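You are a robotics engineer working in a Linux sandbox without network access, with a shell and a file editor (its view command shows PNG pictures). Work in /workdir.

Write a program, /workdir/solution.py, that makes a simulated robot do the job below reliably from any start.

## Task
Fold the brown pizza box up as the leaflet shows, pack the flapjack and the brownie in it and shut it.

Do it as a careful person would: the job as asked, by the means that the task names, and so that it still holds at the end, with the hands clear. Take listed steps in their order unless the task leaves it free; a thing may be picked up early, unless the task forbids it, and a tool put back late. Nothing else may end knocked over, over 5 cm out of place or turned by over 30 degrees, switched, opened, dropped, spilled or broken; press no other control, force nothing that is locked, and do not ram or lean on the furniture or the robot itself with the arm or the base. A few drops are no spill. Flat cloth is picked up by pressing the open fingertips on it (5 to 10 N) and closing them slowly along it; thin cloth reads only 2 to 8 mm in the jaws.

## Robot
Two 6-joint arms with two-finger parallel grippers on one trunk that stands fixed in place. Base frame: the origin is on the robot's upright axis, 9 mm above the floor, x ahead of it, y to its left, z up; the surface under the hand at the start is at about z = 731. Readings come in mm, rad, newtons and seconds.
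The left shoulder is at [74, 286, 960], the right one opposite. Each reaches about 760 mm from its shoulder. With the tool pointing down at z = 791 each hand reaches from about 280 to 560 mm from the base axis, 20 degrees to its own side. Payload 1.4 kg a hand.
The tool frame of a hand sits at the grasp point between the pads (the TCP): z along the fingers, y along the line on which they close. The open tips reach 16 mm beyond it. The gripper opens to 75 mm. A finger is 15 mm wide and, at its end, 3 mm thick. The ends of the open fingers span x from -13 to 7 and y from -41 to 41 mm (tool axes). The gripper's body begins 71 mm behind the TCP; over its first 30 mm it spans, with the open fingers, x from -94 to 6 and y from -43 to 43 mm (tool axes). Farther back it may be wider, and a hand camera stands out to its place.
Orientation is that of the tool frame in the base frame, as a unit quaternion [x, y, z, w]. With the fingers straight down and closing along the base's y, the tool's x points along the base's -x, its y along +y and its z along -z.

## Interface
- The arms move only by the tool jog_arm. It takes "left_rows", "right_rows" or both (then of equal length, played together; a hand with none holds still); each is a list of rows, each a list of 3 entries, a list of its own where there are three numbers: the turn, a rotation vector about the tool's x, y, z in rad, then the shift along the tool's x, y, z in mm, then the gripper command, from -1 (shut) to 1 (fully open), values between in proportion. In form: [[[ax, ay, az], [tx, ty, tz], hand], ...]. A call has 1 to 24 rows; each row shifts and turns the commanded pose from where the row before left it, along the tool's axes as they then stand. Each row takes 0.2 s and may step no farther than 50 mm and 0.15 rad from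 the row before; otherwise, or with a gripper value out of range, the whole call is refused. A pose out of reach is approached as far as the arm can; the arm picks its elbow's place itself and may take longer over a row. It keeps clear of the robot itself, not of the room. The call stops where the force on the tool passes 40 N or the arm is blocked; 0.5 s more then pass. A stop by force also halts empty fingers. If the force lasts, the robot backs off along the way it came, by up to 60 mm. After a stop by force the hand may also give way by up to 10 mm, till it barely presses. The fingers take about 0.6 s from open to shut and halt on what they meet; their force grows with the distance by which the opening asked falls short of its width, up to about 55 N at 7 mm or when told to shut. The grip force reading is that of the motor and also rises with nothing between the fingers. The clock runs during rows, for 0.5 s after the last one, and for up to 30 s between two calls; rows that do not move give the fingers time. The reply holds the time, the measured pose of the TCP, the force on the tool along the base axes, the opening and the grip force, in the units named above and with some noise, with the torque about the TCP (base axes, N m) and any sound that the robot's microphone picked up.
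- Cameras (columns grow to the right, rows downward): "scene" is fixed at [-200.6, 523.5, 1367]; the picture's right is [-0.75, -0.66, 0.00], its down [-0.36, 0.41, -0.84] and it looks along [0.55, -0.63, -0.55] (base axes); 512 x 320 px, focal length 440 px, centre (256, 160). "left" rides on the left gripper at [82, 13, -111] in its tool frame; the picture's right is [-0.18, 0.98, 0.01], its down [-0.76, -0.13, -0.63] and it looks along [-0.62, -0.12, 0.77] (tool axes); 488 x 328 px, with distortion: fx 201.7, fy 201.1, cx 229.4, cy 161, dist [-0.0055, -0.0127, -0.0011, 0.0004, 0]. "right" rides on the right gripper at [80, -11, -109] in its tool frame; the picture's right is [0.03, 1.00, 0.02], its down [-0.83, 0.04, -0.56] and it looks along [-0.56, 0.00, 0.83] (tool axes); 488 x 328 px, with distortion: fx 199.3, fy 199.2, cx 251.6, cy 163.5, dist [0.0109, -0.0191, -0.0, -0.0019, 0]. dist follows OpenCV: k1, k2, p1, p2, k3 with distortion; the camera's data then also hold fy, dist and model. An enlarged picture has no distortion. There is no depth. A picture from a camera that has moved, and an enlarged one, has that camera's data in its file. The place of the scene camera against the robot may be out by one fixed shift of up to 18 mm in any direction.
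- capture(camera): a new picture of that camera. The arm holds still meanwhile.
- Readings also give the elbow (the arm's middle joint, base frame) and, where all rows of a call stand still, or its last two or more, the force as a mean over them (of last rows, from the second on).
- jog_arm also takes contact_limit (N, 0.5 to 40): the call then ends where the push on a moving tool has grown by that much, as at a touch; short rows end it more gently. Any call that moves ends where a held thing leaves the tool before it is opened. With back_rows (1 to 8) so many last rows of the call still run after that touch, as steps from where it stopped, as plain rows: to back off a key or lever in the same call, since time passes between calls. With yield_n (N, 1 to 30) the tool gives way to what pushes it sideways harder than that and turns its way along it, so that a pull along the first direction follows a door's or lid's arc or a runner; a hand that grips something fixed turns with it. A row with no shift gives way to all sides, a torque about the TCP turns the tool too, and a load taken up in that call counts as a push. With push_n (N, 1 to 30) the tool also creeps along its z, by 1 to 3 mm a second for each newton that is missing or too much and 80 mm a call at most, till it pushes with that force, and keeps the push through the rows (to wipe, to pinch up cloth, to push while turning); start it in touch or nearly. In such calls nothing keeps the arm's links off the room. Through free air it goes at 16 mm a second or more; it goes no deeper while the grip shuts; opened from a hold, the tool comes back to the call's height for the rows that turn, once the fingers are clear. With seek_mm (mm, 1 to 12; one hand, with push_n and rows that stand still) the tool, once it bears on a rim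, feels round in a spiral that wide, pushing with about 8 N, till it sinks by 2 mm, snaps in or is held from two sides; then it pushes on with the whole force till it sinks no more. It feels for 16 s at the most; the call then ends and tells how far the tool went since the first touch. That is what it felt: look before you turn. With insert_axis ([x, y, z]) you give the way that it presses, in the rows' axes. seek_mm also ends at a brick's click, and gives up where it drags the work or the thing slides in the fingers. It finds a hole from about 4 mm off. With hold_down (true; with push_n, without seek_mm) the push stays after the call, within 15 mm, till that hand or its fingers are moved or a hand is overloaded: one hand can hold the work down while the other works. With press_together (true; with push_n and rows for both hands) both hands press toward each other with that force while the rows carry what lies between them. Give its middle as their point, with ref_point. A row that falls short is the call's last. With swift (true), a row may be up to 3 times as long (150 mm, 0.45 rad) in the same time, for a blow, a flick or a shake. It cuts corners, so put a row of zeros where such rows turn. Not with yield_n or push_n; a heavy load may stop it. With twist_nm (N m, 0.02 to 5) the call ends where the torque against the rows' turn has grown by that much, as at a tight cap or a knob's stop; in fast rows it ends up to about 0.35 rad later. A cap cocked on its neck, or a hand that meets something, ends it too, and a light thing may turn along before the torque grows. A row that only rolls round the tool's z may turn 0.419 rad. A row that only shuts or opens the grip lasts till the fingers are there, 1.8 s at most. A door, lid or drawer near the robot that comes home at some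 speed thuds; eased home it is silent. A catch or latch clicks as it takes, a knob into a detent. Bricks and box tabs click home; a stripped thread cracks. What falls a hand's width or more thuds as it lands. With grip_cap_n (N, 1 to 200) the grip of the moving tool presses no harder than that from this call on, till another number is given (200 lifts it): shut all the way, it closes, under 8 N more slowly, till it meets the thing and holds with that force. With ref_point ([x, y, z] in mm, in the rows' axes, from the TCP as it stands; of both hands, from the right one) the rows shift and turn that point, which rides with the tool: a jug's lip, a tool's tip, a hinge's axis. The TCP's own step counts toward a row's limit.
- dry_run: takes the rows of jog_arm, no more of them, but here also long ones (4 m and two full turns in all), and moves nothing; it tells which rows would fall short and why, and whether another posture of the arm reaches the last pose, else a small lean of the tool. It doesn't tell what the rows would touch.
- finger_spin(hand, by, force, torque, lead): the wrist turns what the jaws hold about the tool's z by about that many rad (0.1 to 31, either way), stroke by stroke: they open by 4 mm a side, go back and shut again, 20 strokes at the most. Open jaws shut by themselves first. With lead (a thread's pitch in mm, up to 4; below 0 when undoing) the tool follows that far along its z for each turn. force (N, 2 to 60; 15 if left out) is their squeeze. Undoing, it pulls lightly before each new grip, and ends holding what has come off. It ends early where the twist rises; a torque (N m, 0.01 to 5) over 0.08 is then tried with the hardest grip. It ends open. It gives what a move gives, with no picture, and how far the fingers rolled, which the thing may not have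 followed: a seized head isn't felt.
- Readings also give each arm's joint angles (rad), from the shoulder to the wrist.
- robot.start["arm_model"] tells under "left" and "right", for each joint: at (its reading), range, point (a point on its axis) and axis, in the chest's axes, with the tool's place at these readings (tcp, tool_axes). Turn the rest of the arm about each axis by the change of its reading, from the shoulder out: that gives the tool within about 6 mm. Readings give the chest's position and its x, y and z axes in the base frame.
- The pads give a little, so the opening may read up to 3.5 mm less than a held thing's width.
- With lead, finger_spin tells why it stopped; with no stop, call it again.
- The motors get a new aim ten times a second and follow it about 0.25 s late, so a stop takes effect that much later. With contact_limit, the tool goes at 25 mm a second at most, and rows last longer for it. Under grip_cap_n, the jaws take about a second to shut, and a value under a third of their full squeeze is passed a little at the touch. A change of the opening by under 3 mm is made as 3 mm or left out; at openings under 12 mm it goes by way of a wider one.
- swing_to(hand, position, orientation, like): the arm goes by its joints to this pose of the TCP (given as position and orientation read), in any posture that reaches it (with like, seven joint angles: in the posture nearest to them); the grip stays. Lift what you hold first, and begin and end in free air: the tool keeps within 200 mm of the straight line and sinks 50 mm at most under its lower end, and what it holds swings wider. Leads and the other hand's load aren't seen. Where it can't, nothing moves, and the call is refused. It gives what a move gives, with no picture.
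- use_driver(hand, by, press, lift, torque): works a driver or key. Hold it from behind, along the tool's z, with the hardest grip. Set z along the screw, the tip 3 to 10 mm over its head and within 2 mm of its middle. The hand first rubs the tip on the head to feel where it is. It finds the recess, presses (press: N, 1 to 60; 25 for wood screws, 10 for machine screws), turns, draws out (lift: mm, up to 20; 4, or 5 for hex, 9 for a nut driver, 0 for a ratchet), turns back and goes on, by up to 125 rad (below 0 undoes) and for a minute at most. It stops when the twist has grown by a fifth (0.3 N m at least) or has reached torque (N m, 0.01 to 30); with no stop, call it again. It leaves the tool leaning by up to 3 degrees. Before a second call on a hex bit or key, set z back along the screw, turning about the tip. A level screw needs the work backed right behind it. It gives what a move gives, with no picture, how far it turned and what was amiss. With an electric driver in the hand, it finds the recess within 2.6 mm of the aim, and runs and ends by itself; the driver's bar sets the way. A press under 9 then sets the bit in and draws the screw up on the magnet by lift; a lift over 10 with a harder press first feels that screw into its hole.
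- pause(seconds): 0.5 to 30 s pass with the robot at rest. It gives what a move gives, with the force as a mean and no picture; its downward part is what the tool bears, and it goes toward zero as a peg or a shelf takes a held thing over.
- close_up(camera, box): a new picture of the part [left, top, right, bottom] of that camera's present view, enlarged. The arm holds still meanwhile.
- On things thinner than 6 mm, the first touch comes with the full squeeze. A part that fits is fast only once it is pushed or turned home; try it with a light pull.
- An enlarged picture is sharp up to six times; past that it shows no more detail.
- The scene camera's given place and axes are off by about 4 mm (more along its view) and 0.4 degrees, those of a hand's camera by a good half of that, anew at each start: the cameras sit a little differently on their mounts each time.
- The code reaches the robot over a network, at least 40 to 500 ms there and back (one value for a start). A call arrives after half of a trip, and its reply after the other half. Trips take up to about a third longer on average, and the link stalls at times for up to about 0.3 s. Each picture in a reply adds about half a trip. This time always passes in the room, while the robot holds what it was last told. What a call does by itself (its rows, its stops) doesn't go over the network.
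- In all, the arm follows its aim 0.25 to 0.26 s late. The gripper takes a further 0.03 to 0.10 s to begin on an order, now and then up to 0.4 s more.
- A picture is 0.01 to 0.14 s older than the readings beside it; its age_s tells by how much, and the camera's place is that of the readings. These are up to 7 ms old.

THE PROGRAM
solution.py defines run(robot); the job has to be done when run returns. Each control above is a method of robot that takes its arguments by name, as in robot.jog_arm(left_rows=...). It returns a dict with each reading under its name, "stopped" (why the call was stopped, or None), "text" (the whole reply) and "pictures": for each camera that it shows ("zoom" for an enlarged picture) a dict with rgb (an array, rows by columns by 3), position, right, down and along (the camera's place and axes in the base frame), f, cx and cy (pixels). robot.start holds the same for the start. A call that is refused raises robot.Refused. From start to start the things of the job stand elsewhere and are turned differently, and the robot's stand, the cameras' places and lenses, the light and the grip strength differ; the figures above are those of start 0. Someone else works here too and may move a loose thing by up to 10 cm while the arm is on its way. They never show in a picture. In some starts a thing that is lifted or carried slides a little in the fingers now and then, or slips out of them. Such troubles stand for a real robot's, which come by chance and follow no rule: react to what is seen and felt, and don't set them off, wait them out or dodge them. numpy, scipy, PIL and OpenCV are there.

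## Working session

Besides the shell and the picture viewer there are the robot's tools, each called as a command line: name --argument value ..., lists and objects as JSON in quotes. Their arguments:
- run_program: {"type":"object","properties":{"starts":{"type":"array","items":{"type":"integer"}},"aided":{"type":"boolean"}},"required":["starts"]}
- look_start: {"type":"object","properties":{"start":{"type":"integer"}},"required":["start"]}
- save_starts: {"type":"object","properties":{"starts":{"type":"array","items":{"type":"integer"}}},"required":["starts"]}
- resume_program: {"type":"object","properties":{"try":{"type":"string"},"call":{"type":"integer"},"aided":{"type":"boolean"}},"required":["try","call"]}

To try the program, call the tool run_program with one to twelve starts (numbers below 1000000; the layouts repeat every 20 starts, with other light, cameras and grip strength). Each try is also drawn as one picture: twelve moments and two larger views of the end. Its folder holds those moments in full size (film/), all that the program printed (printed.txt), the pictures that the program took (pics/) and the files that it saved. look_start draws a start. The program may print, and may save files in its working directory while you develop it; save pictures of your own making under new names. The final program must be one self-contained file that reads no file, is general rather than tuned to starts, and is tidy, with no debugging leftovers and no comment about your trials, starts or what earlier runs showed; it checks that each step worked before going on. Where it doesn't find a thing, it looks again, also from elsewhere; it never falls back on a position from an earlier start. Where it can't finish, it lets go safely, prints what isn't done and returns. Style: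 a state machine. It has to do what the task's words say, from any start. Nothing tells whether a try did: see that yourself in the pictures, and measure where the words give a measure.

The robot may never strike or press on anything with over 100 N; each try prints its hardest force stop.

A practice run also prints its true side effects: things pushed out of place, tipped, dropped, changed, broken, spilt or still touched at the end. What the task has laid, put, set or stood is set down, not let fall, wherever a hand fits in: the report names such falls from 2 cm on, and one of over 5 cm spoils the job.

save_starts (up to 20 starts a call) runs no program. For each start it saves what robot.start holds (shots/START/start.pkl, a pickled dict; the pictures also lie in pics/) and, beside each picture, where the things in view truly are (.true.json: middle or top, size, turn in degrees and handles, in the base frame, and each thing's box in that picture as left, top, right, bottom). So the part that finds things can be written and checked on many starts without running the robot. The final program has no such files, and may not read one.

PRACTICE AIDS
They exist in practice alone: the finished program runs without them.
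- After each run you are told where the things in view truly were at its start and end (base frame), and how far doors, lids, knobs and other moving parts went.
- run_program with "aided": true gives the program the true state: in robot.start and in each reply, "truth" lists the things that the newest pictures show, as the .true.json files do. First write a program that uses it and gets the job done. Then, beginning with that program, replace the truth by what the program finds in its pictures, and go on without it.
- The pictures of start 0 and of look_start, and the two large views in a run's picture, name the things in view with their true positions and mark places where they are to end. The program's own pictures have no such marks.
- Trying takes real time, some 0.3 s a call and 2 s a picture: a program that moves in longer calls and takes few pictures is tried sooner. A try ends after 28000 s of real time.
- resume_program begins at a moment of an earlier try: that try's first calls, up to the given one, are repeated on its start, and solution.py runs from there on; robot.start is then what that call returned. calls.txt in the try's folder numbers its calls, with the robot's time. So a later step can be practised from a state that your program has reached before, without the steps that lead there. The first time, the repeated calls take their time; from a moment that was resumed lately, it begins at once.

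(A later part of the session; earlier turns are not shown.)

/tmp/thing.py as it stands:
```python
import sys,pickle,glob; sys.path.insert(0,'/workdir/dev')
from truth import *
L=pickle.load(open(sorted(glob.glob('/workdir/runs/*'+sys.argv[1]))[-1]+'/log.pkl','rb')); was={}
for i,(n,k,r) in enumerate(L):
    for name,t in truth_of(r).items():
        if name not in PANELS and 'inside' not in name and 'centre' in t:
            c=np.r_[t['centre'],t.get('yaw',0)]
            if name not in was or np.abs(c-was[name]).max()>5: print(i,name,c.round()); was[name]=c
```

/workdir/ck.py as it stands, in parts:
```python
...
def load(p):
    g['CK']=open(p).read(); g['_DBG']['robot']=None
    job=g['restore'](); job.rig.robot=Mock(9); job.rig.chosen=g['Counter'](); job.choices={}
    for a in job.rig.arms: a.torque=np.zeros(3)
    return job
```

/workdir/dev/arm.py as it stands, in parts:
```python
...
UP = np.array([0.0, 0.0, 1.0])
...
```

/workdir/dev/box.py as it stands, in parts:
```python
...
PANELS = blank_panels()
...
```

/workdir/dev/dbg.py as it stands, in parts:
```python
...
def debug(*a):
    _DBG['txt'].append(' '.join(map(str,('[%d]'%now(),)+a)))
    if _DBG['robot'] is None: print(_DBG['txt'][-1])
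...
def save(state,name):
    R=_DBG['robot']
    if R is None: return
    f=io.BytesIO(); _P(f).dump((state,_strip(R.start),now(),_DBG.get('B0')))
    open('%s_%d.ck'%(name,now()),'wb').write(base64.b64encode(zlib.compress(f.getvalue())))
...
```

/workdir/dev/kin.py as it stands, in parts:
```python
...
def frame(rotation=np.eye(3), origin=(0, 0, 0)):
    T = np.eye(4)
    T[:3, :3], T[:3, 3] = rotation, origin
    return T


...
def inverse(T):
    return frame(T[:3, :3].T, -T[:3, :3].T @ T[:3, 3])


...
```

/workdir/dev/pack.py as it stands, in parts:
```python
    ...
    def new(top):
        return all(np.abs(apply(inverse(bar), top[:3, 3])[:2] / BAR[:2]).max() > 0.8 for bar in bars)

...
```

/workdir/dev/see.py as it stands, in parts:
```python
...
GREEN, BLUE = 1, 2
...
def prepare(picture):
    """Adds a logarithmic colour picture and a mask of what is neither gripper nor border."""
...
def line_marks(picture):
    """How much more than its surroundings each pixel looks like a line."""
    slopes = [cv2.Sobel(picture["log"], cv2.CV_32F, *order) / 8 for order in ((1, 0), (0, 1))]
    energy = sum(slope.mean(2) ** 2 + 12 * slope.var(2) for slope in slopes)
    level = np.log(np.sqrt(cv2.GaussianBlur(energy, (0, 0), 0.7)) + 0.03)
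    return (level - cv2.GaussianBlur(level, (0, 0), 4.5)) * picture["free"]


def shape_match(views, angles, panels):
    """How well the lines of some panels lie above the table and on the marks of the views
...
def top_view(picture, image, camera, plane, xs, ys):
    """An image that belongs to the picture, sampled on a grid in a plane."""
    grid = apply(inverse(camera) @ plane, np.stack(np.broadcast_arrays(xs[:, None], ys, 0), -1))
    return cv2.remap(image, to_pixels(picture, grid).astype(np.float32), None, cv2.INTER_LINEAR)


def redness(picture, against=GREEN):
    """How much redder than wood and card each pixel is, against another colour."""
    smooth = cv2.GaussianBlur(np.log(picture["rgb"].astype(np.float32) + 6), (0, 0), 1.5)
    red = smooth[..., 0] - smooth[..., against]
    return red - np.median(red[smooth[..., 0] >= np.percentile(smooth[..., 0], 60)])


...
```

```bash
cd /workdir && n=$(grep -n "== lid_edges" runs/071_start42/debug.txt | head -1 | cut -d: -f1); tail -n +$n runs/071_start42/debug.txt | grep -E "==|seen|place|choose|TROUBLE" | cut -c1-150 | head -70
```

```text
[1964] == lid_edges 1 t=2530
[1964] ! choose  [('wing+', 0, 0, 1, 0)] 0.0
[2007] seen [359. -37.   5.] wing+ 10(8)
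[2007] == lid_edges 2 t=2589
[2007] ! choose  [('wing+', 0, 0, -1, 0)] 0.0
[2044] seen [355. -36.   4.] wing+ 20(17)
[2044] == lid_edges 3 t=2644
[2044] ! place bend_over [355. -36.   4.] [360. -80.   0.] 2.6 6
[2044] ! choose  [('side+', 0, 0, -1, -2)] 0.0
[2077] seen [362. -76.  -0.] side+ 94(92)
[2077] == lid_edges 4 t=2682
[2077] ! choose  (('wing+', 25, 30, 1, 5), ((-45, -175), 90, 38, -1)) 2.6
[2141] seen [360. -76.   0.] wing+ 91(91)
[2141] == lid_edges 5 t=2760
[2141] ! choose  [('wing-', 0, -20, -1, 0)] 0.9
[2265] seen [353. -78.  -1.] wing- 3(0)
[2265] == lid_edges 6 t=2920
[2265] ! choose  [('wing-', 0, 30, 1, 0)] 1.1
[2379] seen [346. -77.  -2.] wing- 3(0)
[2379] == lid_edges 7 t=3085
[2379] ! place pry_up [346. -77.  -2.] [370. -80.   4.] 0.4 2
[2379] ! choose  [('side+', 0, 0, -1, -2)] 0.0
[2414] seen [371. -77.   4.] side+ 93(92) back ear+ 92(86)
[2414] == lid_edges 8 t=3120
[2414] ! choose  (('wing+', 25, 0, 1, 12), ((-45, -195), 140, 45, -1)) 1.7
[2460] seen [371. -76.   4.] wing+ 94(97) wing- 8(0)
[2460] == lid_edges 9 t=3198
[2460] ! choose  [('wing-', -25, 0, -1, 0)] 0.1
[2576] seen [364. -78.   4.] wing- 4(0)
[2576] == lid_edges 10 t=3342
[2576] ! choose  [('wing-', 0, -10, -1, 0)] 0.5
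[2700] seen [358. -81.   2.] wing+ 90(97) wing- 3(0)
[2700] == lid_edges 11 t=3501
[2700] ! choose  [('wing-', -25, -20, -1, 0)] 1.0
[2836] seen [350. -81.   1.] wing- 4(1)
[2836] == lid_edges 12 t=3668
[2836] ! choose  [('wing-', -25, 30, 1, 0)] 1.2
[2980] seen [342. -83.  -1.] wing- 3(1)
[2980] == lid_edges 13 t=3841
[2980] ! place pry_up [342. -83.  -1.] [370. -80.   4.] 0.6 2
[2980] ! choose  [('side+', -20, 0, -1, -2)] 0.1
[3015] seen [371. -77.   4.] side+ 94(92)
[3015] == lid_edges 14 t=3877
[3015] ! choose  [('wing-', 25, 10, 1, 0)] 0.9
[3083] seen [363. -79.   4.] wing- 7(5)
[3083] == lid_edges 15 t=3964
[3083] ! choose  [('wing-', -25, -10, -1, 0)] 0.6
[3153] seen [359. -79.   3.] wing- 5(6)
[3153] == lid_edges 16 t=4056
[3153] ! choose  [('wing-', 0, 20, 1, 0)] 0.7
[3225] seen [354. -79.   3.] wing- 16(16)
[3225] == lid_edges 17 t=4155
[3225] ! choose  (('wing-', 0, -10, -1, 12), ((35, -180), 115, 45, -1)) 2.1
[3289] seen [354. -84.   6.] wing- 46(46)
[3289] == lid_edges 18 t=4243
[3289] ! choose  (('wing-', -20, -10, -1, 12), ((15, -170), 90, 45, -1)) 2.4
[3363] seen [346. -90.  16.] wing+ 90(97) wing- 59(48)
[3363] == lid_edges 19 t=4332
```

```bash
cd /workdir && sed -n 99,250p dev/fold.py; sed -n '/== lid_edges 5 /,/== lid_edges 6 /p' runs/071_start42/debug.txt | cut -c1-200 | head -30
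```

```text
def drag_box(rig, to):
    """Slides the flat blank toward a place with the open fingertips pressed on its floor."""
    arm = rig.right

    def plan(option):
        shift = lying(*to, TABLE) @ inverse(rig.box())
        pose, above = pressing_pose(rig, *option), pressing_pose(rig, *option, 85)
        return [Way(pose, FULL_OPEN, -14 * UP, touch=()), Way(shift @ pose, FULL_OPEN, -14 * UP, on_box=True),
                Way(above, FULL_OPEN), Way(shift @ above, FULL_OPEN, on_box=True)]

    option = rig.choose(arm, plan, pressing_options(arm, [(0, -40), (0, 0), (40, -40)]))
    approach(rig, arm, plan(option)[0])
    first, last = plan(option)[:2]
    press_down(rig, arm, first)
    before, path = apply(arm.pose(), TIP), last.pose[:3, 3] - first.pose[:3, 3] + (1e-3, 0, 0)
    shares = np.linspace(0, 1, int(np.linalg.norm(path) / 35) + 2)[1:]
    axes = np.c_[unit(path), np.cross(UP, unit(path)), UP]
    rig.follow(arm, [Way(blend(first.pose, last.pose, share), step=5) for share in shares], [axes] * len(shares),
               (0, -5, -14), (14, 5, -14), (2, 0, -14), 3)
    rig.box_moved(5, 0.05, rig.places[-1] + (apply(arm.pose(), TIP) - before) * [1, 1, 0])
    rig.lift_off(arm)


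def pinch_side(rig, name, to):
    """Takes a standing side between the fingers, which sets it upright, with room to slide the box to a place.
    Gives the hand's poses here and there."""
    arm, out = rig.right, WALL * cos(min(rig.angles[name], 85)) + 12

    def plan(stance):
        shift = lying(*to, TABLE) @ inverse(rig.box())
        here = [stance.way((out, height), stance.lean, out + 18, step=10, touch=(name,)) for height in (85, 30)]
        here.append(stance.way((1.5, 20), stance.lean, CARD, opening=SHUT, touch=(name,)))
        return here + [Way(shift @ way.pose, 36, on_box=True) for way in here[::2]]

    stance = rig.choose(arm, plan, stances(rig, name, (0, -20, 20), (-2,)))
    approach(rig, arm, plan(stance)[0])
    _, astride, pinching, _, there = plan(stance)
    rig.expect({name: rig.angles[name] + 4})
    rig.go(arm, astride, grip_cap_n=200)
    rig.trim(arm, 2)
    rig.go(arm, pinching, rest=3)
    return pinching.pose, there.pose


def carry_box(rig, to):
    """Takes the box by its standing far side and slides it to a place (x, y, yaw)."""
    arm, (here, there) = rig.right, pinch_side(rig, "side+", to)
    hold, raised = inverse(arm.pose()) @ rig.box(), frame(origin=4 * UP)
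    rig.go(arm, Way(raised @ here, step=2), Way(raised @ there, step=5))
    rig.trim(arm, 2)
    moved = arm.pose() @ hold
    rig.box_moved(4, 0.03, [*moved[:2, 3], np.arctan2(moved[1, 0], moved[0, 0])])
    rig.go(arm, Way(there, step=2), Way(there, 36, step=4))
    rig.lift_off(arm)


def straighten(rig, name):
    """Holds a side that leans outward upright for a while."""
    arm, (here, _) = rig.right, pinch_side(rig, name, rig.places[-1])
    rig.trim(arm, 2)
    debug("straight", name, watch(rig))  #DEV
    rig.wait(30)
    rig.go(arm, Way(here, 36, step=2))
    rig.lift_off(arm)


def pry_up(rig, name, to_angle):
    """Lifts a flat panel's edge off the table. The inner finger presses the blank down and draws its cut edge to the
    outer one, which then gets as low as it can and pinches it, and the hand rolls about the inner one."""
    arm, depth, load = rig.right, depth_of(name), (-0.5, -28)
    edge = depth + 6

    def standing(stance, height, lean=2.4, force=0.0, span=FULL_OPEN, opening=FULL_OPEN, step=8):
        return Way(stance.way((edge, height), lean, span).pose, opening, -force * UP, step, touch=())

    def rolled(stance, angle, span, closed, push=load):
        reach = on_panel(depth, angle) - (depth - span, CARD)
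        return stance.way((edge - span, CARD), -np.degrees(np.arctan2(reach[1], reach[0])), span, push, -1, span - closed, 4.5)

    def plan(stance):
        return [standing(stance, 0, 4, 28), rolled(stance, to_angle, depth + 12, 0), standing(stance, 85)]

    def outer_share():
        return 0.5 + stance.axes()[:3, 2] @ arm.torque / (28 * arm.width)

    stance = rig.choose(arm, plan, stances(rig, name, (0,) if name == "inner" else (0, -25, 25)))
    rig.expect({name: rig.angles[name]})
    for lean in (2.4, 3.0, 1.8, 2.4):
        approach(rig, arm, plan(stance)[0])
        rig.go(arm, standing(stance, 8, lean, step=12), grip_cap_n=13)
        rig.trim(arm, 1.2)
        rig.go(arm, standing(stance, 0, lean, step=3), standing(stance, 0, lean, 28))
        log = ['%.2f' % outer_share()]  #DEV
        rig.go(arm, standing(stance, 0, lean, 28, opening=FULL_OPEN - 14), rest=3)
        span = arm.width
        log += [gauge(rig, arm, stance), '%.2f' % outer_share()]  #DEV
        for more in (0.7, 1.3, 1.9, 2.5):
            rig.go(arm, standing(stance, 0, lean + more, 28, span, span - 0.7), rest=2)
            log += ['%.2f' % outer_share()]  #DEV
            if outer_share() > 0.85:
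                break
        log += [gauge(rig, arm, stance), '|']  #DEV
        rig.go(arm, standing(stance, 0, lean + more, 28, span, depth - 2, 100), rest=3)
        span = arm.width
        log += [gauge(rig, arm, stance), '%.2f' % outer_share()]  #DEV
        held = span > depth + 1
        for angle, closed in ((9, 9), (15, 10), (22, 12), (to_angle, 17)):
            if held:
                rig.go(arm, rolled(stance, angle, span, closed))
                held, reached = arm.width > span - closed + 3, angle
                log += [gauge(rig, arm, stance)]  #DEV
        if span > depth + 1:
            rig.go(arm, rolled(stance, 0.55 * reached, span, 7), rolled(stance, 0.55 * reached, span, -3, (0, -4)))
        rig.lift_off(arm)
        rig.box_moved(4, 0.02, rig.places[-1] + 4 * stance.axes()[:3, 0])
        debug("pry", name, *log, "rest", watch(rig))  #DEV
        if span > depth + 1 and reached == to_angle:
            return rig.expect({name: 18})


def bend_over(rig, name, alongs, holds, to_angle, dwell):
    """Pushes a panel whose edge is off the table round its crease and keeps it there for some seconds,
    while the other hand holds the blank."""
    arm, depth, begin, width = rig.right, depth_of(name), rig.angles[name], 45
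    bite = min(depth * sin(begin), 14)

    def at(stance, angle, push=0.0):
        place = on_panel(depth, angle) - (0, bite) if angle < 80 else on_panel(depth - 13, angle)
        return stance.way(place, stance.lean, width, polar(push, angle + 90))

    def behind(stance, height):
        return stance.way((depth * cos(begin) + 7, height), stance.lean, width, step=12)

    def plan(stance):
        return [behind(stance, 85), at(stance, begin, 6), at(stance, 90, 8), at(stance, to_angle, 14)]

    stance = take_stand(rig, arm, plan, stances(rig, name, alongs, (12, 5)), holds, 18, {name: 0.87 * to_angle})
    rig.expect({name: max(sprung_back(to_angle), begin + 5)})
    low = depth * sin(begin) - bite
    rig.go(arm, behind(stance, low + 6))
    rig.trim(arm, 1.5)
    rig.go(arm, stance.way((depth * cos(begin) + 2, low), stance.lean, width, (0, -2 * (low < 2)), step=1.5))
    angles = np.linspace(to_angle, begin + 8, max(int((to_angle - begin) / 16), 0) + 1)[::-1]
    reached = rig.follow(arm, [at(stance, angle) for angle in angles], map(stance.swing_axes, angles),
                         (3, 0, -2), (20, 4, 2), (CREASE_MOMENT / depth, 3 * (begin < 50), 0))
    debug("bent", name, watch(rig))  #DEV
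    if reached >= len(angles) - 1:
        rig.wait(dwell)
        rig.go(arm, *[at(stance, angle) for angle in np.linspace(to_angle, 0.48 * to_angle + 8, 4)])
    rig.lift_off(arm)
    rig.lift_off(rig.other(arm))

[2141] == lid_edges 5 t=2760
[2141] ! choose  [('wing-', 0, -20, -1, 0)] 0.9
[2144] look r 55/0.56 0.45 d 0.3 1.3 [360. -76.   0.] [ 4. -1. -0.]
[2174] pry wing- 0.52 0/66/10/1 0.43 0.83 0.93 0/64/0/-8 | 0/47/8/-2 0.39 7/46/9/2 0/38/0/2 rest 0
[2177] look r 54/0.59 0.48 d 0.3 1.5 [356. -76.   0.] [ 7. -1. -0.]
[2201] pry wing- 0.85 0/66/8/-0 0.44 0.84 0.93 0/65/0/-8 | 1/43/9/-2 0.24 6/43/8/3 0/33/0/2 rest 0
[2204] look r 54/0.60 0.48 d 0.4 0.3 [355. -76.  -0.] [ 6. -1. -0.]
[2228] pry wing- 0.15 0/66/10/0 0.36 0.83 0.92 0/64/0/-8 | 0/47/9/-2 0.33 6/47/8/2 1/38/0/2 rest 1
[2231] look r 55/0.61 0.49 d 0.2 2.3 [353. -76.  -1.] [ 6. -1. -0.]
[2255] pry wing- 0.48 0/66/10/1 0.36 0.84 0.95 0/64/0/-8 | 1/44/8/-2 0.41 7/44/9/2 0/35/0/1 rest 0
[2258] look r 123/0.60 0.53 d 0.2 0.7 [352. -77.  -1.] [ 6. -0. -0.]
[2265] look r 73/0.66 0.56 d 0.4 2.1 [352. -76.  -1.] [ 6. -1. -0.]
[2265] seen [353. -78.  -1.] wing- 3(0)
[2265] == lid_edges 6 t=2920
```

```bash
cd /workdir && grep -A4 "^def gauge" dev/dbg.py; grep -h "pry wing-" runs/071_start{41,44,53,55,56,58,59,61,69,72}/debug.txt | cut -c1-150 | head -24; python3 - <<'E'
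import glob,re,collections
for nm in ('side+','side-','inner','wing+','wing-','flap'):
    out=[]
    for d in sorted(glob.glob('/workdir/runs/07[01]_*')):
        L=[l for l in open(d+'/debug.txt') if '] pry '+nm in l]
        out.append(len(L))
    print(nm,out)
E
```

```text
def gauge(rig,arm,stance):
    if not _DBG['robot']: return ''
    return '%s/%.0f/%.0f/%.0f'%(watch(rig),arm.width,rig.robot.log[-1][2][arm.side+'_gripper_force'],stance.axes()[:3,0]@arm.force)
def watch(rig):
    if not _DBG['robot']: return ''
[976] pry wing- 0.00 0/65/11/1 0.21 0.83 0.83 0.82 0.82 0/63/0/-7 | 0/41/12/-4 0.33 8/40/12/3 14/40/10/4 22/40/16/4 40/36/16/6 rest 15
[964] pry wing- 0.34 0/70/8/1 0.29 0.88 0/70/0/-5 | 0/61/10/-2 0.41 8/60/8/4 14/60/14/4 21/60/10/4 42/56/11/2 rest 20
[996] pry wing- 0.02 0/63/14/1 0.12 0.34 0.29 0.30 0.39 0/61/4/-6 | 1/58/8/-4 0.20 13/57/14/2 19/57/12/3 26/56/8/4 46/51/9/3 rest 22
[1059] pry wing- 0.07 0/63/14/1 0.35 0.93 0/62/0/-7 | 0/51/12/-3 0.43 8/50/10/3 13/50/8/2 20/49/14/3 5/34/0/3 rest 5
[1100] pry wing- 0.11 5/65/14/1 0.40 0.93 5/64/0/-7 | 6/52/11/-4 0.51 9/52/11/2 15/52/9/2 22/52/15/4 36/40/6/1 rest 17
[986] pry wing- 0.10 0/73/8/2 0.20 0.86 0/71/0/-5 | 0/64/12/-1 0.35 9/63/10/6 15/62/8/6 22/62/12/5 43/58/11/4 rest 19
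[1343] pry wing- 0.94 0/68/13/-1 0.39 0.94 0/67/0/-7 | 0/53/8/-3 0.47 8/53/15/2 14/52/12/4 20/52/10/4 41/48/8/4 rest 18
[948] pry wing- -0.09 0/73/9/3 0.13 0.86 0/71/0/-4 | 0/64/12/-0 0.28 9/64/10/6 15/63/16/5 22/62/12/5 43/59/13/3 rest 19
[958] pry wing- 0.14 0/68/15/1 0.22 0.93 0/67/0/-5 | 0/56/10/-3 0.46 8/55/8/2 14/55/15/4 22/54/11/4 41/50/8/4 rest 19
[1103] pry wing- -0.24 0/64/7/3 0.26 0.90 0/64/0/-5 | 0/52/10/-1 0.41 8/52/15/4 14/52/14/4 21/51/11/5 41/48/9/3 rest 19
[853] pry wing- -0.26 0/66/12/3 0.09 0.88 0/63/0/-5 | 0/56/12/-1 0.31 8/55/9/5 14/55/16/4 22/54/12/5 40/48/8/3 rest 18
side+ [1, 1, 1, 0, 1, 1, 1, 0, 1, 3, 1, 0, 4, 5, 1, 1, 1, 1, 4, 1, 3, 1, 1, 1]
side- [1, 1, 1, 1, 1, 1, 1, 1, 3, 1, 1, 1, 1, 26, 1, 1, 5, 1, 2, 2, 1, 1, 1, 1]
inner [1, 2, 1, 2, 2, 1, 0, 1, 2, 2, 2, 2, 0, 1, 2, 2, 2, 2, 2, 2, 2, 1, 2, 0]
wing+ [2, 1, 1, 1, 1, 1, 0, 1, 1, 1, 1, 3, 1, 2, 1, 1, 1, 1, 1, 1, 1, 0, 2, 1]
wing- [1, 1, 1, 1, 1, 1, 0, 1, 8, 1, 1, 1, 1, 30, 1, 1, 2, 1, 1, 1, 1, 0, 1, 1]
flap [1, 1, 1, 1, 1, 1, 0, 1, 1, 1, 1, 1, 1, 0, 1, 1, 1, 1, 1, 1, 1, 0, 1, 1]
```

```bash
cd /workdir && python3 - <<'E'
import glob,re,collections
import numpy as np
rows=[]
for d in sorted(glob.glob('/workdir/runs/069_*')+glob.glob('/workdir/runs/07[01]_*')):
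    F=[];S=[];ok=[];sh=[]
    for l in open(d+'/debug.txt'):
        if '] pry ' in l and 'inner' not in l and '|' in l:
            a,b=l.split('|')
            A=re.findall(r'(-?\d+)/(\d+)/(\d+)/(-?\d+)',a); B=re.findall(r'(-?\d+)/(\d+)/(\d+)/(-?\d+)',b)
            if not A or int(A[0][0])>2: continue
            F+=[int(x[2]) for x in A[:1]+B if int(x[2])>3]
            S.append(int(A[-1][1])-int(B[0][1])); ok.append(int(l.split()[-1])>=10)
    rows.append((np.mean(ok),d[-11:],len(ok),np.mean(F).round(1),np.std(F).round(1),np.mean(S).round(1)))
for r in sorted(rows): print('%.2f'%r[0],*r[1:])
E
grep "pry side" runs/071_start42/debug.txt | cut -c1-150 | sed -n '1,9p;27,31p'
```

```text
0.02 071_start42 53 9.8 1.8 16.5
0.18 069_start25 28 11.1 2.8 12.4
0.23 069_start22 13 10.1 2.5 14.7
0.25 069_start39 12 10.1 3.2 16.2
0.44 071_start55 9 10.7 2.5 14.3
0.50 070_start43 4 11.2 3.1 10.0
0.56 069_start29 9 10.6 2.5 12.1
0.67 070_start52 6 10.7 2.6 13.5
0.71 069_start23 7 11.2 2.7 12.9
0.71 070_start45 7 11.1 2.8 12.4
0.71 071_start41 7 11.6 2.9 14.1
0.71 071_start61 7 11.4 2.7 13.1
0.80 070_start26 5 10.5 2.4 9.8
0.83 069_start36 6 10.9 2.4 10.7
0.83 071_start59 6 11.2 2.5 13.2
0.83 071_start69 6 11.0 2.3 11.7
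1.00 069_start20 5 10.8 2.6 9.8
1.00 069_start21 4 11.2 2.7 11.2
1.00 069_start24 5 10.6 2.1 10.8
1.00 069_start32 5 11.8 3.0 13.0
1.00 069_start33 4 10.8 2.1 8.2
1.00 069_start35 5 11.9 2.8 12.4
1.00 070_start28 4 10.8 2.6 12.2
1.00 070_start30 5 11.2 2.2 12.8
1.00 070_start31 4 11.2 2.5 10.2
1.00 070_start34 5 11.7 2.7 10.6
1.00 070_start37 5 11.0 2.7 10.4
1.00 070_start38 2 11.3 2.5 14.0
1.00 070_start40 4 10.6 2.5 11.2
1.00 070_start49 5 10.7 2.7 9.4
1.00 071_start44 5 10.7 2.4 11.0
1.00 071_start53 5 10.8 2.1 9.0
1.00 071_start56 5 10.7 2.1 10.0
1.00 071_start58 5 11.5 2.5 11.0
1.00 071_start67 2 11.7 3.2 11.5
1.00 071_start72 5 11.0 3.1 9.4
[109] pry side+ 0.81 -0/66/10/3 0.09 0.85 0.85 0.87 0/64/0/-4 | 0/45/0/-2 0.85 rest 0
[134] pry side+ 0.81 -0/62/11/2 0.13 0.85 0/60/0/-4 | 0/47/0/-2 0.79 rest 0
[157] pry side+ -0.04 0/66/14/3 0.11 0.84 0.85 0/66/0/-3 | 0/47/10/-1 0.12 rest 1
[178] pry side+ 0.62 1/67/12/3 0.12 0.84 0.83 0.86 1/65/0/-4 | 1/47/0/-1 0.72 rest 1
[213] pry side+ 0.81 1/67/10/3 0.11 0.88 1/65/0/-4 | 1/51/12/-0 0.21 8/51/10/6 14/50/9/6 21/49/10/7 38/44/11/6 rest 11
[344] pry side- 0.32 -0/65/11/3 0.34 0.93 -0/63/0/-5 | 0/48/9/-2 0.47 rest 1
[365] pry side- 0.75 1/65/10/1 0.47 0.95 1/63/0/-6 | 1/47/7/-2 0.50 rest 1
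[390] pry side- 0.14 1/67/11/2 0.33 0.69 0.89 1/65/1/-5 | 1/49/9/-1 0.37 7/48/13/4 13/48/11/5 0/39/0/2 rest 0
[415] pry side- 0.63 -0/66/10/0 0.46 0.92 -0/64/0/-5 | 0/48/9/-2 0.45 rest 1
[989] pry side- 0.67 4/64/10/1 0.42 0.75 0.79 0.92 4/62/0/-6 | 4/47/5/-2 0.58 rest 5
[1016] pry side- 0.71 5/64/11/1 0.38 0.88 5/62/0/-6 | 5/48/7/-2 0.39 rest 5
[1037] pry side- 0.13 5/66/10/3 0.30 0.81 0.92 5/64/0/-6 | 5/48/9/-1 0.35 rest 6
[1066] pry side- 0.63 6/66/9/1 0.46 0.77 0.85 6/64/0/-6 | 6/48/8/-1 0.28 rest 6
[1140] pry side- 0.61 6/66/11/2 0.44 0.89 6/64/0/-5 | 6/53/10/-1 0.33 13/53/8/3 19/52/11/3 27/52/8/4 44/43/12/4 rest 14
```

```bash
cd /workdir && python3 - <<'E'
import glob,re,collections
import numpy as np
R=[]
for d in sorted(glob.glob('/workdir/runs/069_*')+glob.glob('/workdir/runs/07[01]_*')):
    for l in open(d+'/debug.txt'):
        if '] pry ' in l and 'inner' not in l and '|' in l:
            a,b=l.split('|'); nm=l.split()[2]
            A=re.findall(r'(-?\d+)/(\d+)/(\d+)/(-?\d+)',a); B=re.findall(r'(-?\d+)/(\d+)/(\d+)/(-?\d+)',b)
            if not A or int(A[0][0])>2: continue
            sh=[float(x) for x in a.split()[3:] if '/' not in x]
            dep=48 if 'side' in nm else 39.5
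            R.append((d[-11:],nm,int(A[0][1]),len(sh)-2,sh[-1],int(B[0][1])-dep,len(B),int(l.split()[-1])>=8,np.mean([int(x[2]) for x in B[:2]]),float(b.split()[1])))
def tab(key,name,f=lambda r:True):
    T=collections.defaultdict(list)
    for r in R:
        if f(r): T[key(r)].append(r[7])
    print(name,'  '.join('%s: %d/%d'%(k,sum(v),len(v)) for k,v in sorted(T.items())))
for nm,f in (('all-42',lambda r:'42' not in r[0]),('42',lambda r:'42' in r[0])):
    print(nm)
    tab(lambda r:r[2]//3*3,'span1',f); tab(lambda r:r[3],'digs',f); tab(lambda r:int(r[5]//4*4),'over',f)
    tab(lambda r:int(r[8]),'force',lambda r:f(r) and r[6]>1); tab(lambda r:round(r[9],1),'share',lambda r:f(r) and r[6]>1)
E
grep "] pry " runs/069_start25/debug.txt | cut -c1-130 | sed -n '3,12p'
```

```text
all-42
span1 60: 1/8  63: 32/53  66: 84/113  69: 27/37  72: 10/10
digs 1: 135/188  2: 9/11  3: 4/9  4: 6/13
over -4: 0/20  0: 19/28  4: 34/39  8: 20/28  12: 31/47  16: 30/39  20: 17/17  24: 3/3
force 8: 7/10  9: 28/35  10: 33/38  11: 44/56  12: 39/51  13: 3/4
share 0.1: 2/3  0.2: 7/8  0.3: 23/30  0.4: 44/54  0.5: 44/55  0.6: 25/34  0.7: 8/9  0.8: 1/1
42
span1 60: 0/1  63: 0/18  66: 2/33  69: 0/1
digs 1: 1/32  2: 0/14  3: 1/6  4: 0/1
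over -4: 0/16  0: 1/14  4: 1/10  8: 0/10  12: 0/2  16: 0/1
force 8: 0/8  9: 0/11  10: 0/7  11: 1/5  12: 1/1
share 0.2: 2/4  0.3: 0/6  0.4: 0/16  0.5: 0/6
[228] pry side- 0.99 1/63/6/-0 0.51 0.93 1/61/0/-6 | 1/47/6/-2 0.52 rest 1
[259] pry side- 0.97 1/67/9/0 0.43 0.93 1/65/0/-5 | 1/51/8/-1 0.38 7/51/8/4 13/50/14/4 21/50/11/6 37/44/10/5 rest 10
[292] pry side- 0.98 10/62/10/-0 0.36 0.98 11/60/0/-6 | 11/46/6/-2 0.39 rest 11
[311] pry side- 0.99 11/62/5/-1 0.54 0.99 11/60/0/-6 | 11/47/2/-3 0.65 rest 12
[340] pry side- 0.90 11/67/9/1 0.38 0.95 11/65/0/-6 | 12/49/10/-2 0.34 19/49/8/3 25/48/11/4 32/47/8/6 52/44/15/5 rest 21
[655] pry inner 0.63 -0/67/11/-0 0.34 0.98 -0/64/0/-5 | -0/55/11/-1 0.43 3/55/10/4 6/55/9/5 9/54/16/5 35/42/14/6 rest 11
[698] pry inner 0.79 11/69/10/-0 0.39 0.96 11/67/0/-5 | 11/50/12/-1 0.34 17/50/9/4 21/50/8/4 28/47/13/4 52/36/9/3 rest 20
[1325] pry wing+ 0.70 0/67/11/1 0.29 1.05 0/65/0/-7 | 0/54/8/-2 0.48 8/53/16/5 14/53/14/5 0/43/0/4 rest 0
[1358] pry wing+ 1.00 0/63/8/0 0.33 1.06 0/61/0/-7 | 0/48/10/-3 0.47 8/47/9/5 13/47/16/4 0/36/0/4 rest 0
[1391] pry wing+ 0.06 0/67/15/2 0.26 1.05 0/66/0/-6 | 0/55/9/-3 0.63 7/55/8/5 13/54/14/5 0/44/0/4 rest 0
```

```bash
cd /workdir && python3 /tmp/thing.py 071_start67 2>&1 | head -14 | cut -c1-200; grep -E "==|seen|place|TROUBLE" runs/071_start67/debug.txt | head -12 | cut -c1-150;  grep -E "==|seen|place|TROUBLE" runs/071_start55/debug.txt | head -8 | cut -c1-150; ls runs/071_start67/pics | head -30 | tr '\n' ' '
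```

```text
0 flapjack [320. 155. 759.  88.]
0 brownie [ 398.   92.  759. -120.]
0 tray bake board [ 370.  126.  744. -104.]
7 yellow t-shirt [ 589. -150.  771.    0.]
15 box leaflet [ 583. -541.  872.  -87.]
142 yellow t-shirt [ 575. -145.  769.    0.]
238 yellow t-shirt [ 523. -125.  765.    0.]
288 yellow t-shirt [ 534. -119.  765.    0.]
545 yellow t-shirt [497. -86. 766.   0.]
547 yellow t-shirt [478. -73. 767.   0.]
559 yellow t-shirt [475. -62. 766.   0.]
588 yellow t-shirt [446. -78. 764.   0.]
602 yellow t-shirt [443. -66. 764.   0.]
697 yellow t-shirt [443. -59. 765.   0.]
[0] == survey 1 t=0
[88] == sides 1 t=188
[115] seen [ 334. -185.  -25.] 
[115] == sides 2 t=232
[140] seen [ 311. -170.  -26.] 
[140] == sides 3 t=266
[183] seen [ 314. -170.  -26.] side+ 19(18)
[183] == sides 4 t=338
[246] seen [ 311. -170.  -26.] side+ 86(85)
[246] == sides 5 t=489
[246] ! place pry_up [ 311. -170.  -26.] [ 360. -240.    0.] 1.7 4
[277] seen [ 355. -241.    1.] side+ 82(83)
[0] == survey 1 t=0
[84] == sides 1 t=153
[105] seen [ 324. -128.  -24.] 
[105] == sides 2 t=183
[142] seen [ 326. -129.  -24.] side+ 13(11)
[142] == sides 3 t=241
[193] seen [ 323. -129.  -25.] side+ 84(82)
[193] == sides 4 t=367
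000_left.json 000_left.png 000_right.json 000_right.png 000_scene.json 000_scene.png 006_right.json 006_right.png 013_zoom.json 013_zoom.png 014_right.json 014_right.png 021_zoom.json 021_zoom.png 022_right.json 022_right.png 031_right.json 031_right.png 037_right.json 037_right.png 044_right.json 044_right.png 051_right.json 051_right.png 060_zoom.json 060_zoom.png 061_left.json 061_left.png 069_zoom.json 069_zoom.png 
```

```bash
cd /workdir && ls runs/071_start67/pics/*.png | sed 's/.*\///' | sed -n '16,40p' | tr '\n' ' '; python3 - <<'E'
from PIL import Image
import glob,os
P=sorted(glob.glob('/workdir/runs/071_start67/pics/*_right.png'))
def near(n): return min(P,key=lambda p:abs(int(os.path.basename(p).split('_')[0])-n))
ims=[near(n) for n in (82,110,115,140,183,246)]
print(ims)
W=Image.new('RGB',(488*3,328*2))
for i,p in enumerate(ims): W.paste(Image.open(p).resize((488,328)),(488*(i%3),328*(i//3)))
W.save('/workdir/my/t.png')
E
```

```text
070_left.png 076_left.png 085_left.png 091_left.png 097_left.png 103_right.png 111_left.png 112_zoom.png 120_right.png 139_right.png 143_right.png 146_right.png 167_right.png 170_right.png 174_right.png 212_right.png 217_right.png 223_right.png 280_right.png 286_right.png 289_right.png 315_right.png 318_right.png 322_right.png 348_right.png ['/workdir/runs/071_start67/pics/103_right.png', '/workdir/runs/071_start67/pics/103_right.png', '/workdir/runs/071_start67/pics/120_right.png', '/workdir/runs/071_start67/pics/139_right.png', '/workdir/runs/071_start67/pics/174_right.png', '/workdir/runs/071_start67/pics/223_right.png']
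```

View /workdir/my/t.png

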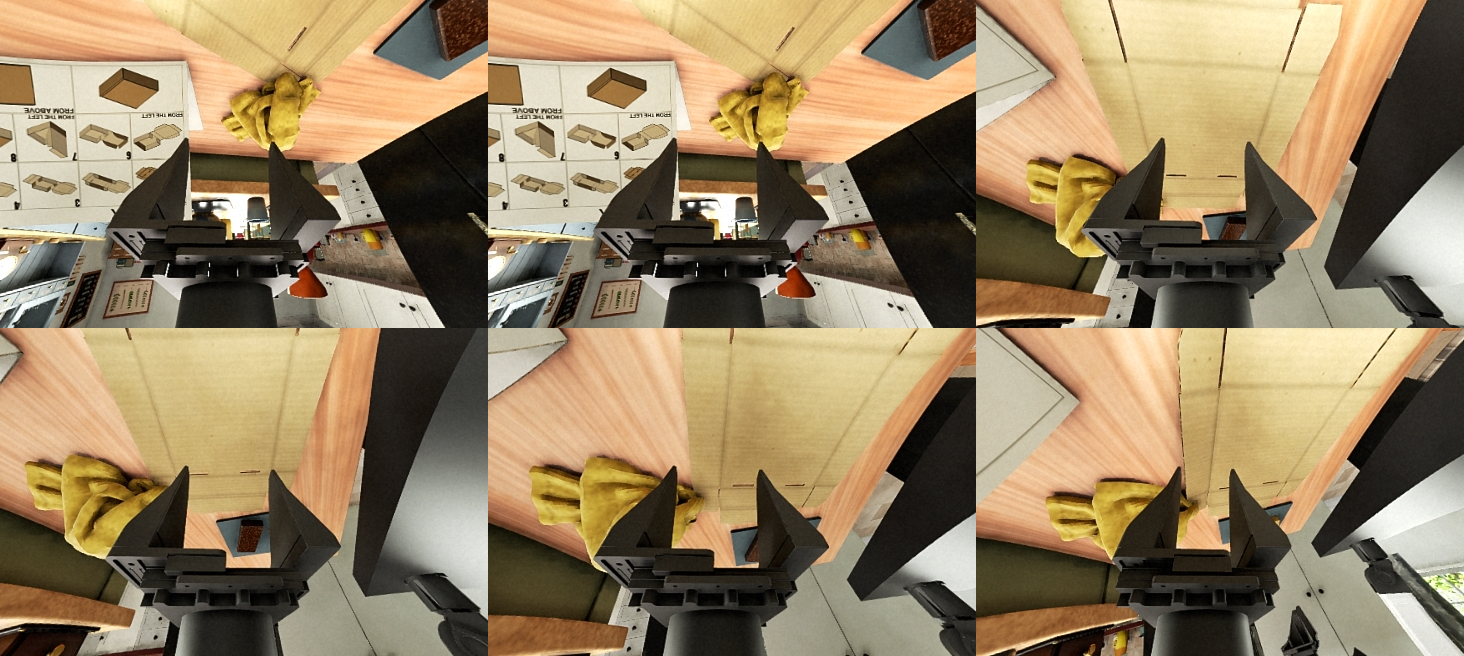

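```bash
cd /workdir
sed -n 1,40p dev/rig.py; grep -n "    def " dev/rig.py | tr '\n' ' ' | sed 's/    def //g'; sed -n '/def cramp/,/def go/p' dev/rig.py | head -120
```

```text
from belief import *  #DEV
from clear import *  #DEV
from collections import Counter
from contextlib import contextmanager, suppress

PARKED = np.array([-0.25, 0.1, 1.6, 1.3, 1.57, 0.0])
RAISED = np.array([0.25, 1.45, 1.25])       # shoulder, elbow and wrist with the hand high above everything
ARMS_APART, AIMS_APART = 24.0, 15.0
MOST_LACK = 13.0
MOST_STRAIN = 0.42      # rad by which a joint can be held back before its motor gives up


class Rehearsed(Exception):
    """Ends the rehearsal of a stroke, with the room that the hands would lack."""


class Rig(Belief):
    """Moves both arms and keeps them clear of each other, of the robot, of the box and of the other things."""

    def __init__(self, robot):
        super().__init__(robot.start)
        self.robot, self.heard, self.things = robot, "", {}
        self.rehearsing, self.chosen = False, Counter()

    # Motion

    def jog(self, aims, checked, **options):
        """Makes one call of the robot, unless it tells beforehand that a row would fall short."""
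        before = {arm: arm.aim for arm in aims}
        rows = {arm.side + "_rows": [arm.row(*aim) for aim in its] for arm, its in aims.items()}
        if checked and "fall short" in self.robot.dry_run(**rows)["text"]:
            debug('! dry', self.robot.dry[:150], round(sphere_gap(*[arm_spheres(a, a.aim, a.opening) for a in self.arms])))  #DEV
            for arm in aims:
                arm.let_be()
                arm.aim = before[arm]
            raise OutOfReach("a hand would come too near to the robot")
        reply = self.robot.jog_arm(**rows, **options)
        for arm in self.arms:
            arm.read(reply)
        if reply.get('heard'): debug('! sound', reply['heard'])  #DEV
20:__init__(self, robot): 27:jog(self, aims, checked, **options): 44:send(self, aims, rest=1, checked=True, **options): 66:play(self, steps, **options): 73:go(self, arm, *ways, **options): 76:wait(self, seconds): 82:reset(self, arm): 91:trim(self, arm, within=0.8): 98:follow(self, arm, ways, axes, low, high, force, slack=5.0): 105:    lag_behind(way, R): 131:other(self, arm): 135:supposing(self, angles): 143:rehearse(self, stroke, place): 153:gaps_at(self, place): 159:squeeze(self, to): 165:cramp(self, spheres, touch=(), aloft=True): 182:rate(self, arm, plan, options): 204:choose(self, arm, plan, options): 219:choose_both(self, arm, plan, options, others_plan, others_options): 238:settle(self, choice, lack): 246:travel(self, arm, q, opening=FULL_OPEN, first=False): 252:    raised(q, by): 255:    lack(route): 276:park(self, arm): 280:hover(self, arm, way, height=85.0, first=True): 285:lift_off(self, arm, height=85.0): 294:back_out(self, arm):     def cramp(self, spheres, touch=(), aloft=True):
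        """By how many mm an arm would lack room from the robot, the box, the other things and the table; aloft,
        also from whatever else may lie on the table."""
        local = np.c_[apply(inverse(self.box()), spheres[:, :3]), spheres[:, 3]]
        fingers, frames = 2 * len(FINGER), panel_frames(self.angles)
        gaps = panel_gaps(local, frames)
        standing = [gaps[name][:fingers].min() for name, T in frames.items()
                    if touch is not None and name not in touch and T[2, 2] < 0.98]
        heights = local[:, 2] - local[:, 3]
        lacks = [trunk_lack(spheres), 14 - min(gap[fingers:].min() for gap in gaps.values()),
                 58 - heights.min() if aloft else 16 - heights[fingers:].min(), 2 * (9 - min(standing, default=9))]
        lacks += [max((-5 if name == "cloth" else 6) - block_gap(spheres[:fingers], block),
                      14 - block_gap(spheres[fingers:], block))
                  for name, block in self.things.items() if name not in (touch or ())]
        self.why = lacks  #DEV
        return max(0, *lacks)

    def rate(self, arm, plan, options):
        """For each option whose waypoints, plan(option), the arm can reach: the lack of room, the option, and the
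        spheres that the arm fills, truly and as it is told, which is what the robot keeps clear. Options count
        less if they come late or were chosen for this stroke before."""
        for rank, option in enumerate(options):
            worst, filled, told = 0, [], []
            for way in plan(option):
                q = arm.joints_for(way.pose)
                aim = q + arm.press_angles(q, way.push)
                margin = min(arm.chain.margin(q), 0.1 + arm.chain.margin(aim), 0.15 + MOST_STRAIN - np.abs(aim - q).max())
                worst = max(worst, 120 * (0.15 - margin))
                if worst <= MOST_LACK:
                    filled.append(arm_spheres(arm, q, way.opening))
                    told.append(arm_spheres(arm, aim, way.opening) if way.push.any() else filled[-1])
                    worst = max(worst, trunk_lack(told[-1]), 0 if way.on_box else self.cramp(filled[-1], way.touch, False))
                if worst > MOST_LACK:
                    if os.environ.get('WHY'): print(option, len(filled), round(worst), np.round(getattr(self, "why", 0)), q.round(2).tolist())  #DEV
                    break
            else:
                worst += 2 * rank / len(options) + min(2 * self.chosen[option], 5)
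                yield worst, option, [spheres[spheres[:, 3] > 2.5] for spheres in map(np.vstack, (filled, told))]

    def choose(self, arm, plan, options):
        """The first of the options that leave an arm most room to work alone; the other one is parked."""
        others = arm_spheres(self.other(arm), PARKED, FULL_OPEN)
        best, least = None, MOST_LACK + 4
        for lack, option, (spheres, _) in self.rate(arm, plan, options):
            if os.environ.get('WHY'): print(option, lack, sphere_gap(spheres, others))  #DEV
            lack += max(0, ARMS_APART - sphere_gap(spheres, others))
            if lack < least:
                best, least = [option], lack
            if least < 2:
                break
        self.settle(best, least)
        self.park(self.other(arm))
        return best[0]

    def choose_both(self, arm, plan, options, others_plan, others_options):
        """An option for each arm, such that they can work side by side."""
        firsts, seconds = (sorted(self.rate(*its), key=lambda rated: rated[0]) for its in
                           ((arm, plan, options), (self.other(arm), others_plan, others_options)))
        best, least = None, MOST_LACK + 4
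        for first, second in sorted(product(firsts[:60], seconds[:80]), key=lambda pair: pair[0][0] + pair[1][0]):
            lack = first[0] + second[0]
            if lack >= least:
                break
            for stride in (5, 1):
                if lack < least:
                    gaps = [sphere_gap(some[::stride], others[::stride]) for some, others in zip(first[2], second[2])]
                    lack = first[0] + second[0] + max(0, ARMS_APART - gaps[0], 1.5 * (AIMS_APART - gaps[1]))
            if os.environ.get('WHY'): print('pair', first[1], second[1], round(first[0]), round(second[0]), [round(sphere_gap(*s)) for s in zip(first[2], second[2])])  #DEV
            if lack < least:
                best, least = (first[1], second[1]), lack
        self.settle(best, least)
        return best

    def settle(self, choice, lack):
        if self.rehearsing:
            raise Rehearsed(lack)
        debug("! choose", "", choice, round(lack, 1))  #DEV
        if choice is None:
            raise Trouble("the hands have no room to work")
        self.chosen.update(choice)

    def travel(self, arm, q, opening=FULL_OPEN, first=False):
        """Takes a hand through free air to these joint angles, over the box and round the other arm,
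        which is parked if this one goes first and finds it in the way."""
        other = self.other(arm)
        others = arm_spheres(other, other.q, other.width)

        def raised(q, by):
            return np.r_[q[0], q[1:4] + by * (RAISED - q[1:4]), q[4:]]

        def lack(route):
            passed = (arm_spheres(arm, a + share * (b - a), opening)
                      for a, b in zip(route, route[1:]) for share in np.arange(0.05, 1, 0.1))
            return max(max(self.cramp(spheres), ARMS_APART - sphere_gap(spheres, others)) for spheres in passed)

        best, least = None, np.inf
        for by in (0, 0.2, 0.45, 0.7, 1):
            route = [arm.wanted] + [raised(arm.wanted, by), raised(q, by)] * (by > 0) + [q]
            cost = lack(route) + 2 * by
            if cost < least:
                best, least = route, cost
            if cost < 2 * by + 1:
                break
        if first and least > 4:
            self.park(other)
            return self.travel(arm, q, opening)
        if least > 10: debug("! travel", arm.side, round(least), max([round(self.cramp(arm_spheres(arm, a + t * (b - a), opening))), i, round(t, 2), np.argmax(self.why).item()] for i, (a, b) in enumerate(zip(best, best[1:])) for t in np.arange(0.05, 1, 0.1).tolist()))  #DEV
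        if least > 22:
            raise Trouble("the %s hand has no free way" % arm.side)
        self.play({arm: arm.sweep(best, opening)}, rest=2)

    def park(self, arm):
        if not np.allclose(arm.wanted, PARKED):
            self.travel(arm, PARKED)

    def hover(self, arm, way, height=85.0, first=True):
        """Takes a hand to a height over a waypoint."""
        lift = TABLE + height - apply(way.pose, TIP)[2]
        self.travel(arm, arm.joints_for(frame(origin=lift * UP) @ way.pose), way.opening, first)
```

```bash
cd /workdir && export OMP_NUM_THREADS=1 && cat > /tmp/y.py <<'E'
import sys,pickle,glob; sys.path.insert(0,'/workdir/dev')
from see import *
from truth import *
import belief
TABLE=belief.TABLE
ims=[]
for run,lim in (('071_start67',190),('071_start55',150),('069_start35',150),('071_start58',130)):
    for f in sorted(glob.glob('/workdir/runs/%s/rec*.pkl'%run))[:3]:
        for r in pickle.load(open(f,'rb')):
            if r['kind']=='things' or (r['kind']=='shape' and r['call']<lim):
                vs=[(r['picture'],inverse(r['box'])@r['args'][0])] if r['kind']=='things' else r['views']
                for p,c in vs:
                    us,v=np.arange(60,260,2.),np.arange(-60,220,2.)
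                    y=top_view(p,redness(p,BLUE),c,frame(origin=6*UP),us,v)
                    rgb=top_view(p,p['rgb'],c,frame(origin=6*UP),us,v)
                    print(run,r['call'],'card %.2f table %.2f p97 %.2f'%(np.median(y[:10,:60]),np.median(y[45:70,:15]),np.percentile(y,97)))
                    ims.append(np.vstack([rgb,np.repeat(np.clip(60+y*130,0,255).astype(np.uint8)[...,None],3,2)]))
ims+=[ims[0]*0]*(-len(ims)%8)
cv2.imwrite('/workdir/my/t.png',np.vstack([np.hstack(ims[k:k+8]) for k in range(0,len(ims),8)])[...,::-1])
# shut bias
for f in sorted(glob.glob('/workdir/runs/071_start59/rec*.pkl'))[-1:]:
    r=[r for r in pickle.load(open(f,'rb')) if r['kind']=='shape'][-1]
    V=[(prepare(p),line_marks(p),c) for p,c in r['views']]
    for nm,a in (('found',r['found']),('true',{**r['found'],**r['ang']})):
        print(nm,[round(shape_match([v],a,set(PANELS)),2) for v in V],r['worked'])
E
python3 /tmp/y.py
```

```text
Traceback (most recent call last):
  File "/tmp/y.py", line 14, in <module>
    y=top_view(p,redness(p,BLUE),c,frame(origin=6*UP),us,v)
                                                  ^^
NameError: name 'UP' is not defined
```

View /workdir/my/t.png

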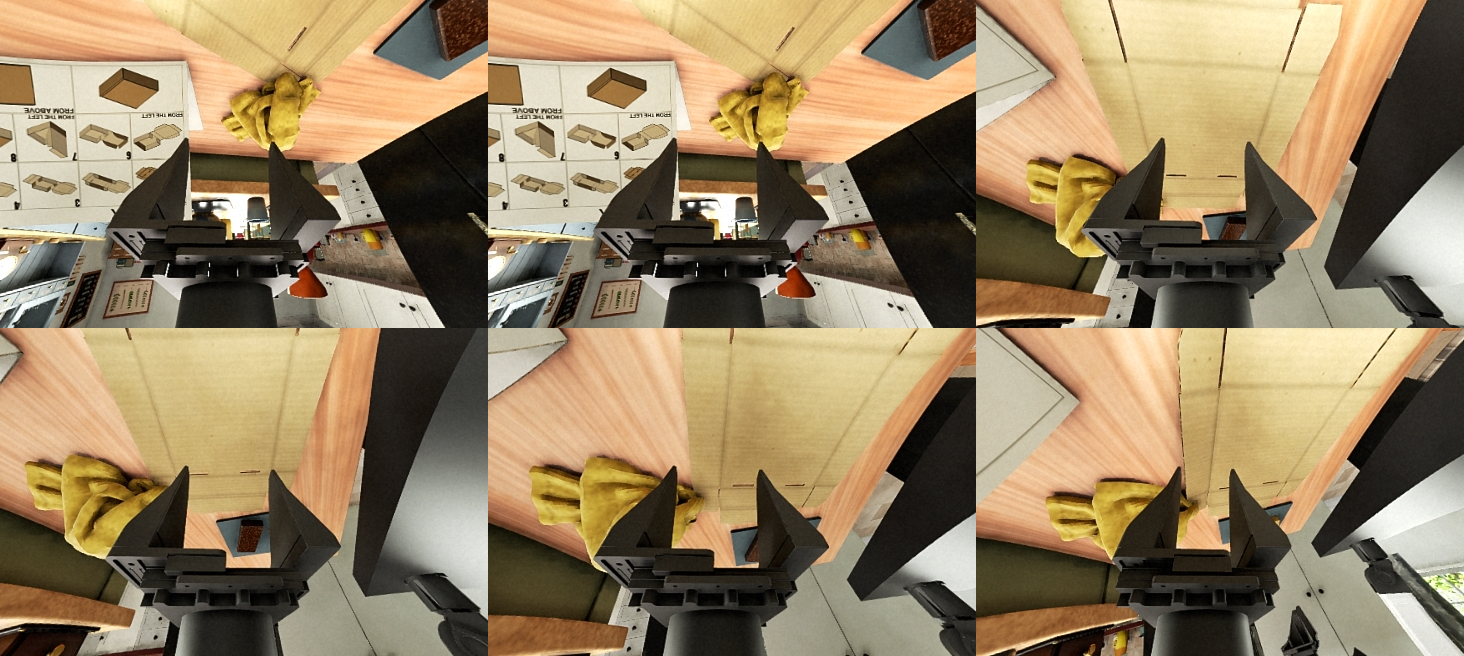

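```bash
cd /workdir && export OMP_NUM_THREADS=1 && sed -i "s/^from see import \*/from look import */; /^import belief/d; /^TABLE=belief/d" /tmp/y.py && python3 /tmp/y.py 2>&1 | tail -30
```

```text
071_start67 80 card 0.03 table 0.03 p97 1.24
071_start67 115 card 0.04 table -0.03 p97 1.32
071_start67 115 card 0.07 table -0.00 p97 1.25
071_start67 140 card 0.06 table -0.06 p97 1.40
071_start67 140 card 0.09 table 0.03 p97 1.50
071_start67 183 card 0.09 table -0.03 p97 1.49
071_start67 183 card 0.13 table 0.03 p97 1.28
071_start55 78 card 0.05 table 0.07 p97 1.22
071_start55 105 card 0.06 table 0.05 p97 1.05
071_start55 105 card 0.15 table -0.35 p97 1.20
071_start55 142 card 0.14 table 0.11 p97 1.30
071_start55 142 card 0.08 table 0.05 p97 1.10
069_start35 74 card 0.14 table -0.01 p97 1.39
069_start35 125 card 0.21 table 0.05 p97 1.57
069_start35 125 card 0.15 table 0.01 p97 1.50
071_start58 69 card 0.00 table -0.05 p97 1.11
071_start58 116 card 0.10 table -0.09 p97 1.12
071_start58 116 card 0.08 table -0.10 p97 0.93
found [np.float64(1.18), np.float64(4.67)] ['back', 'lid', 'flap']
true [np.float64(-0.49), np.float64(1.79)] ['back', 'lid', 'flap']
```

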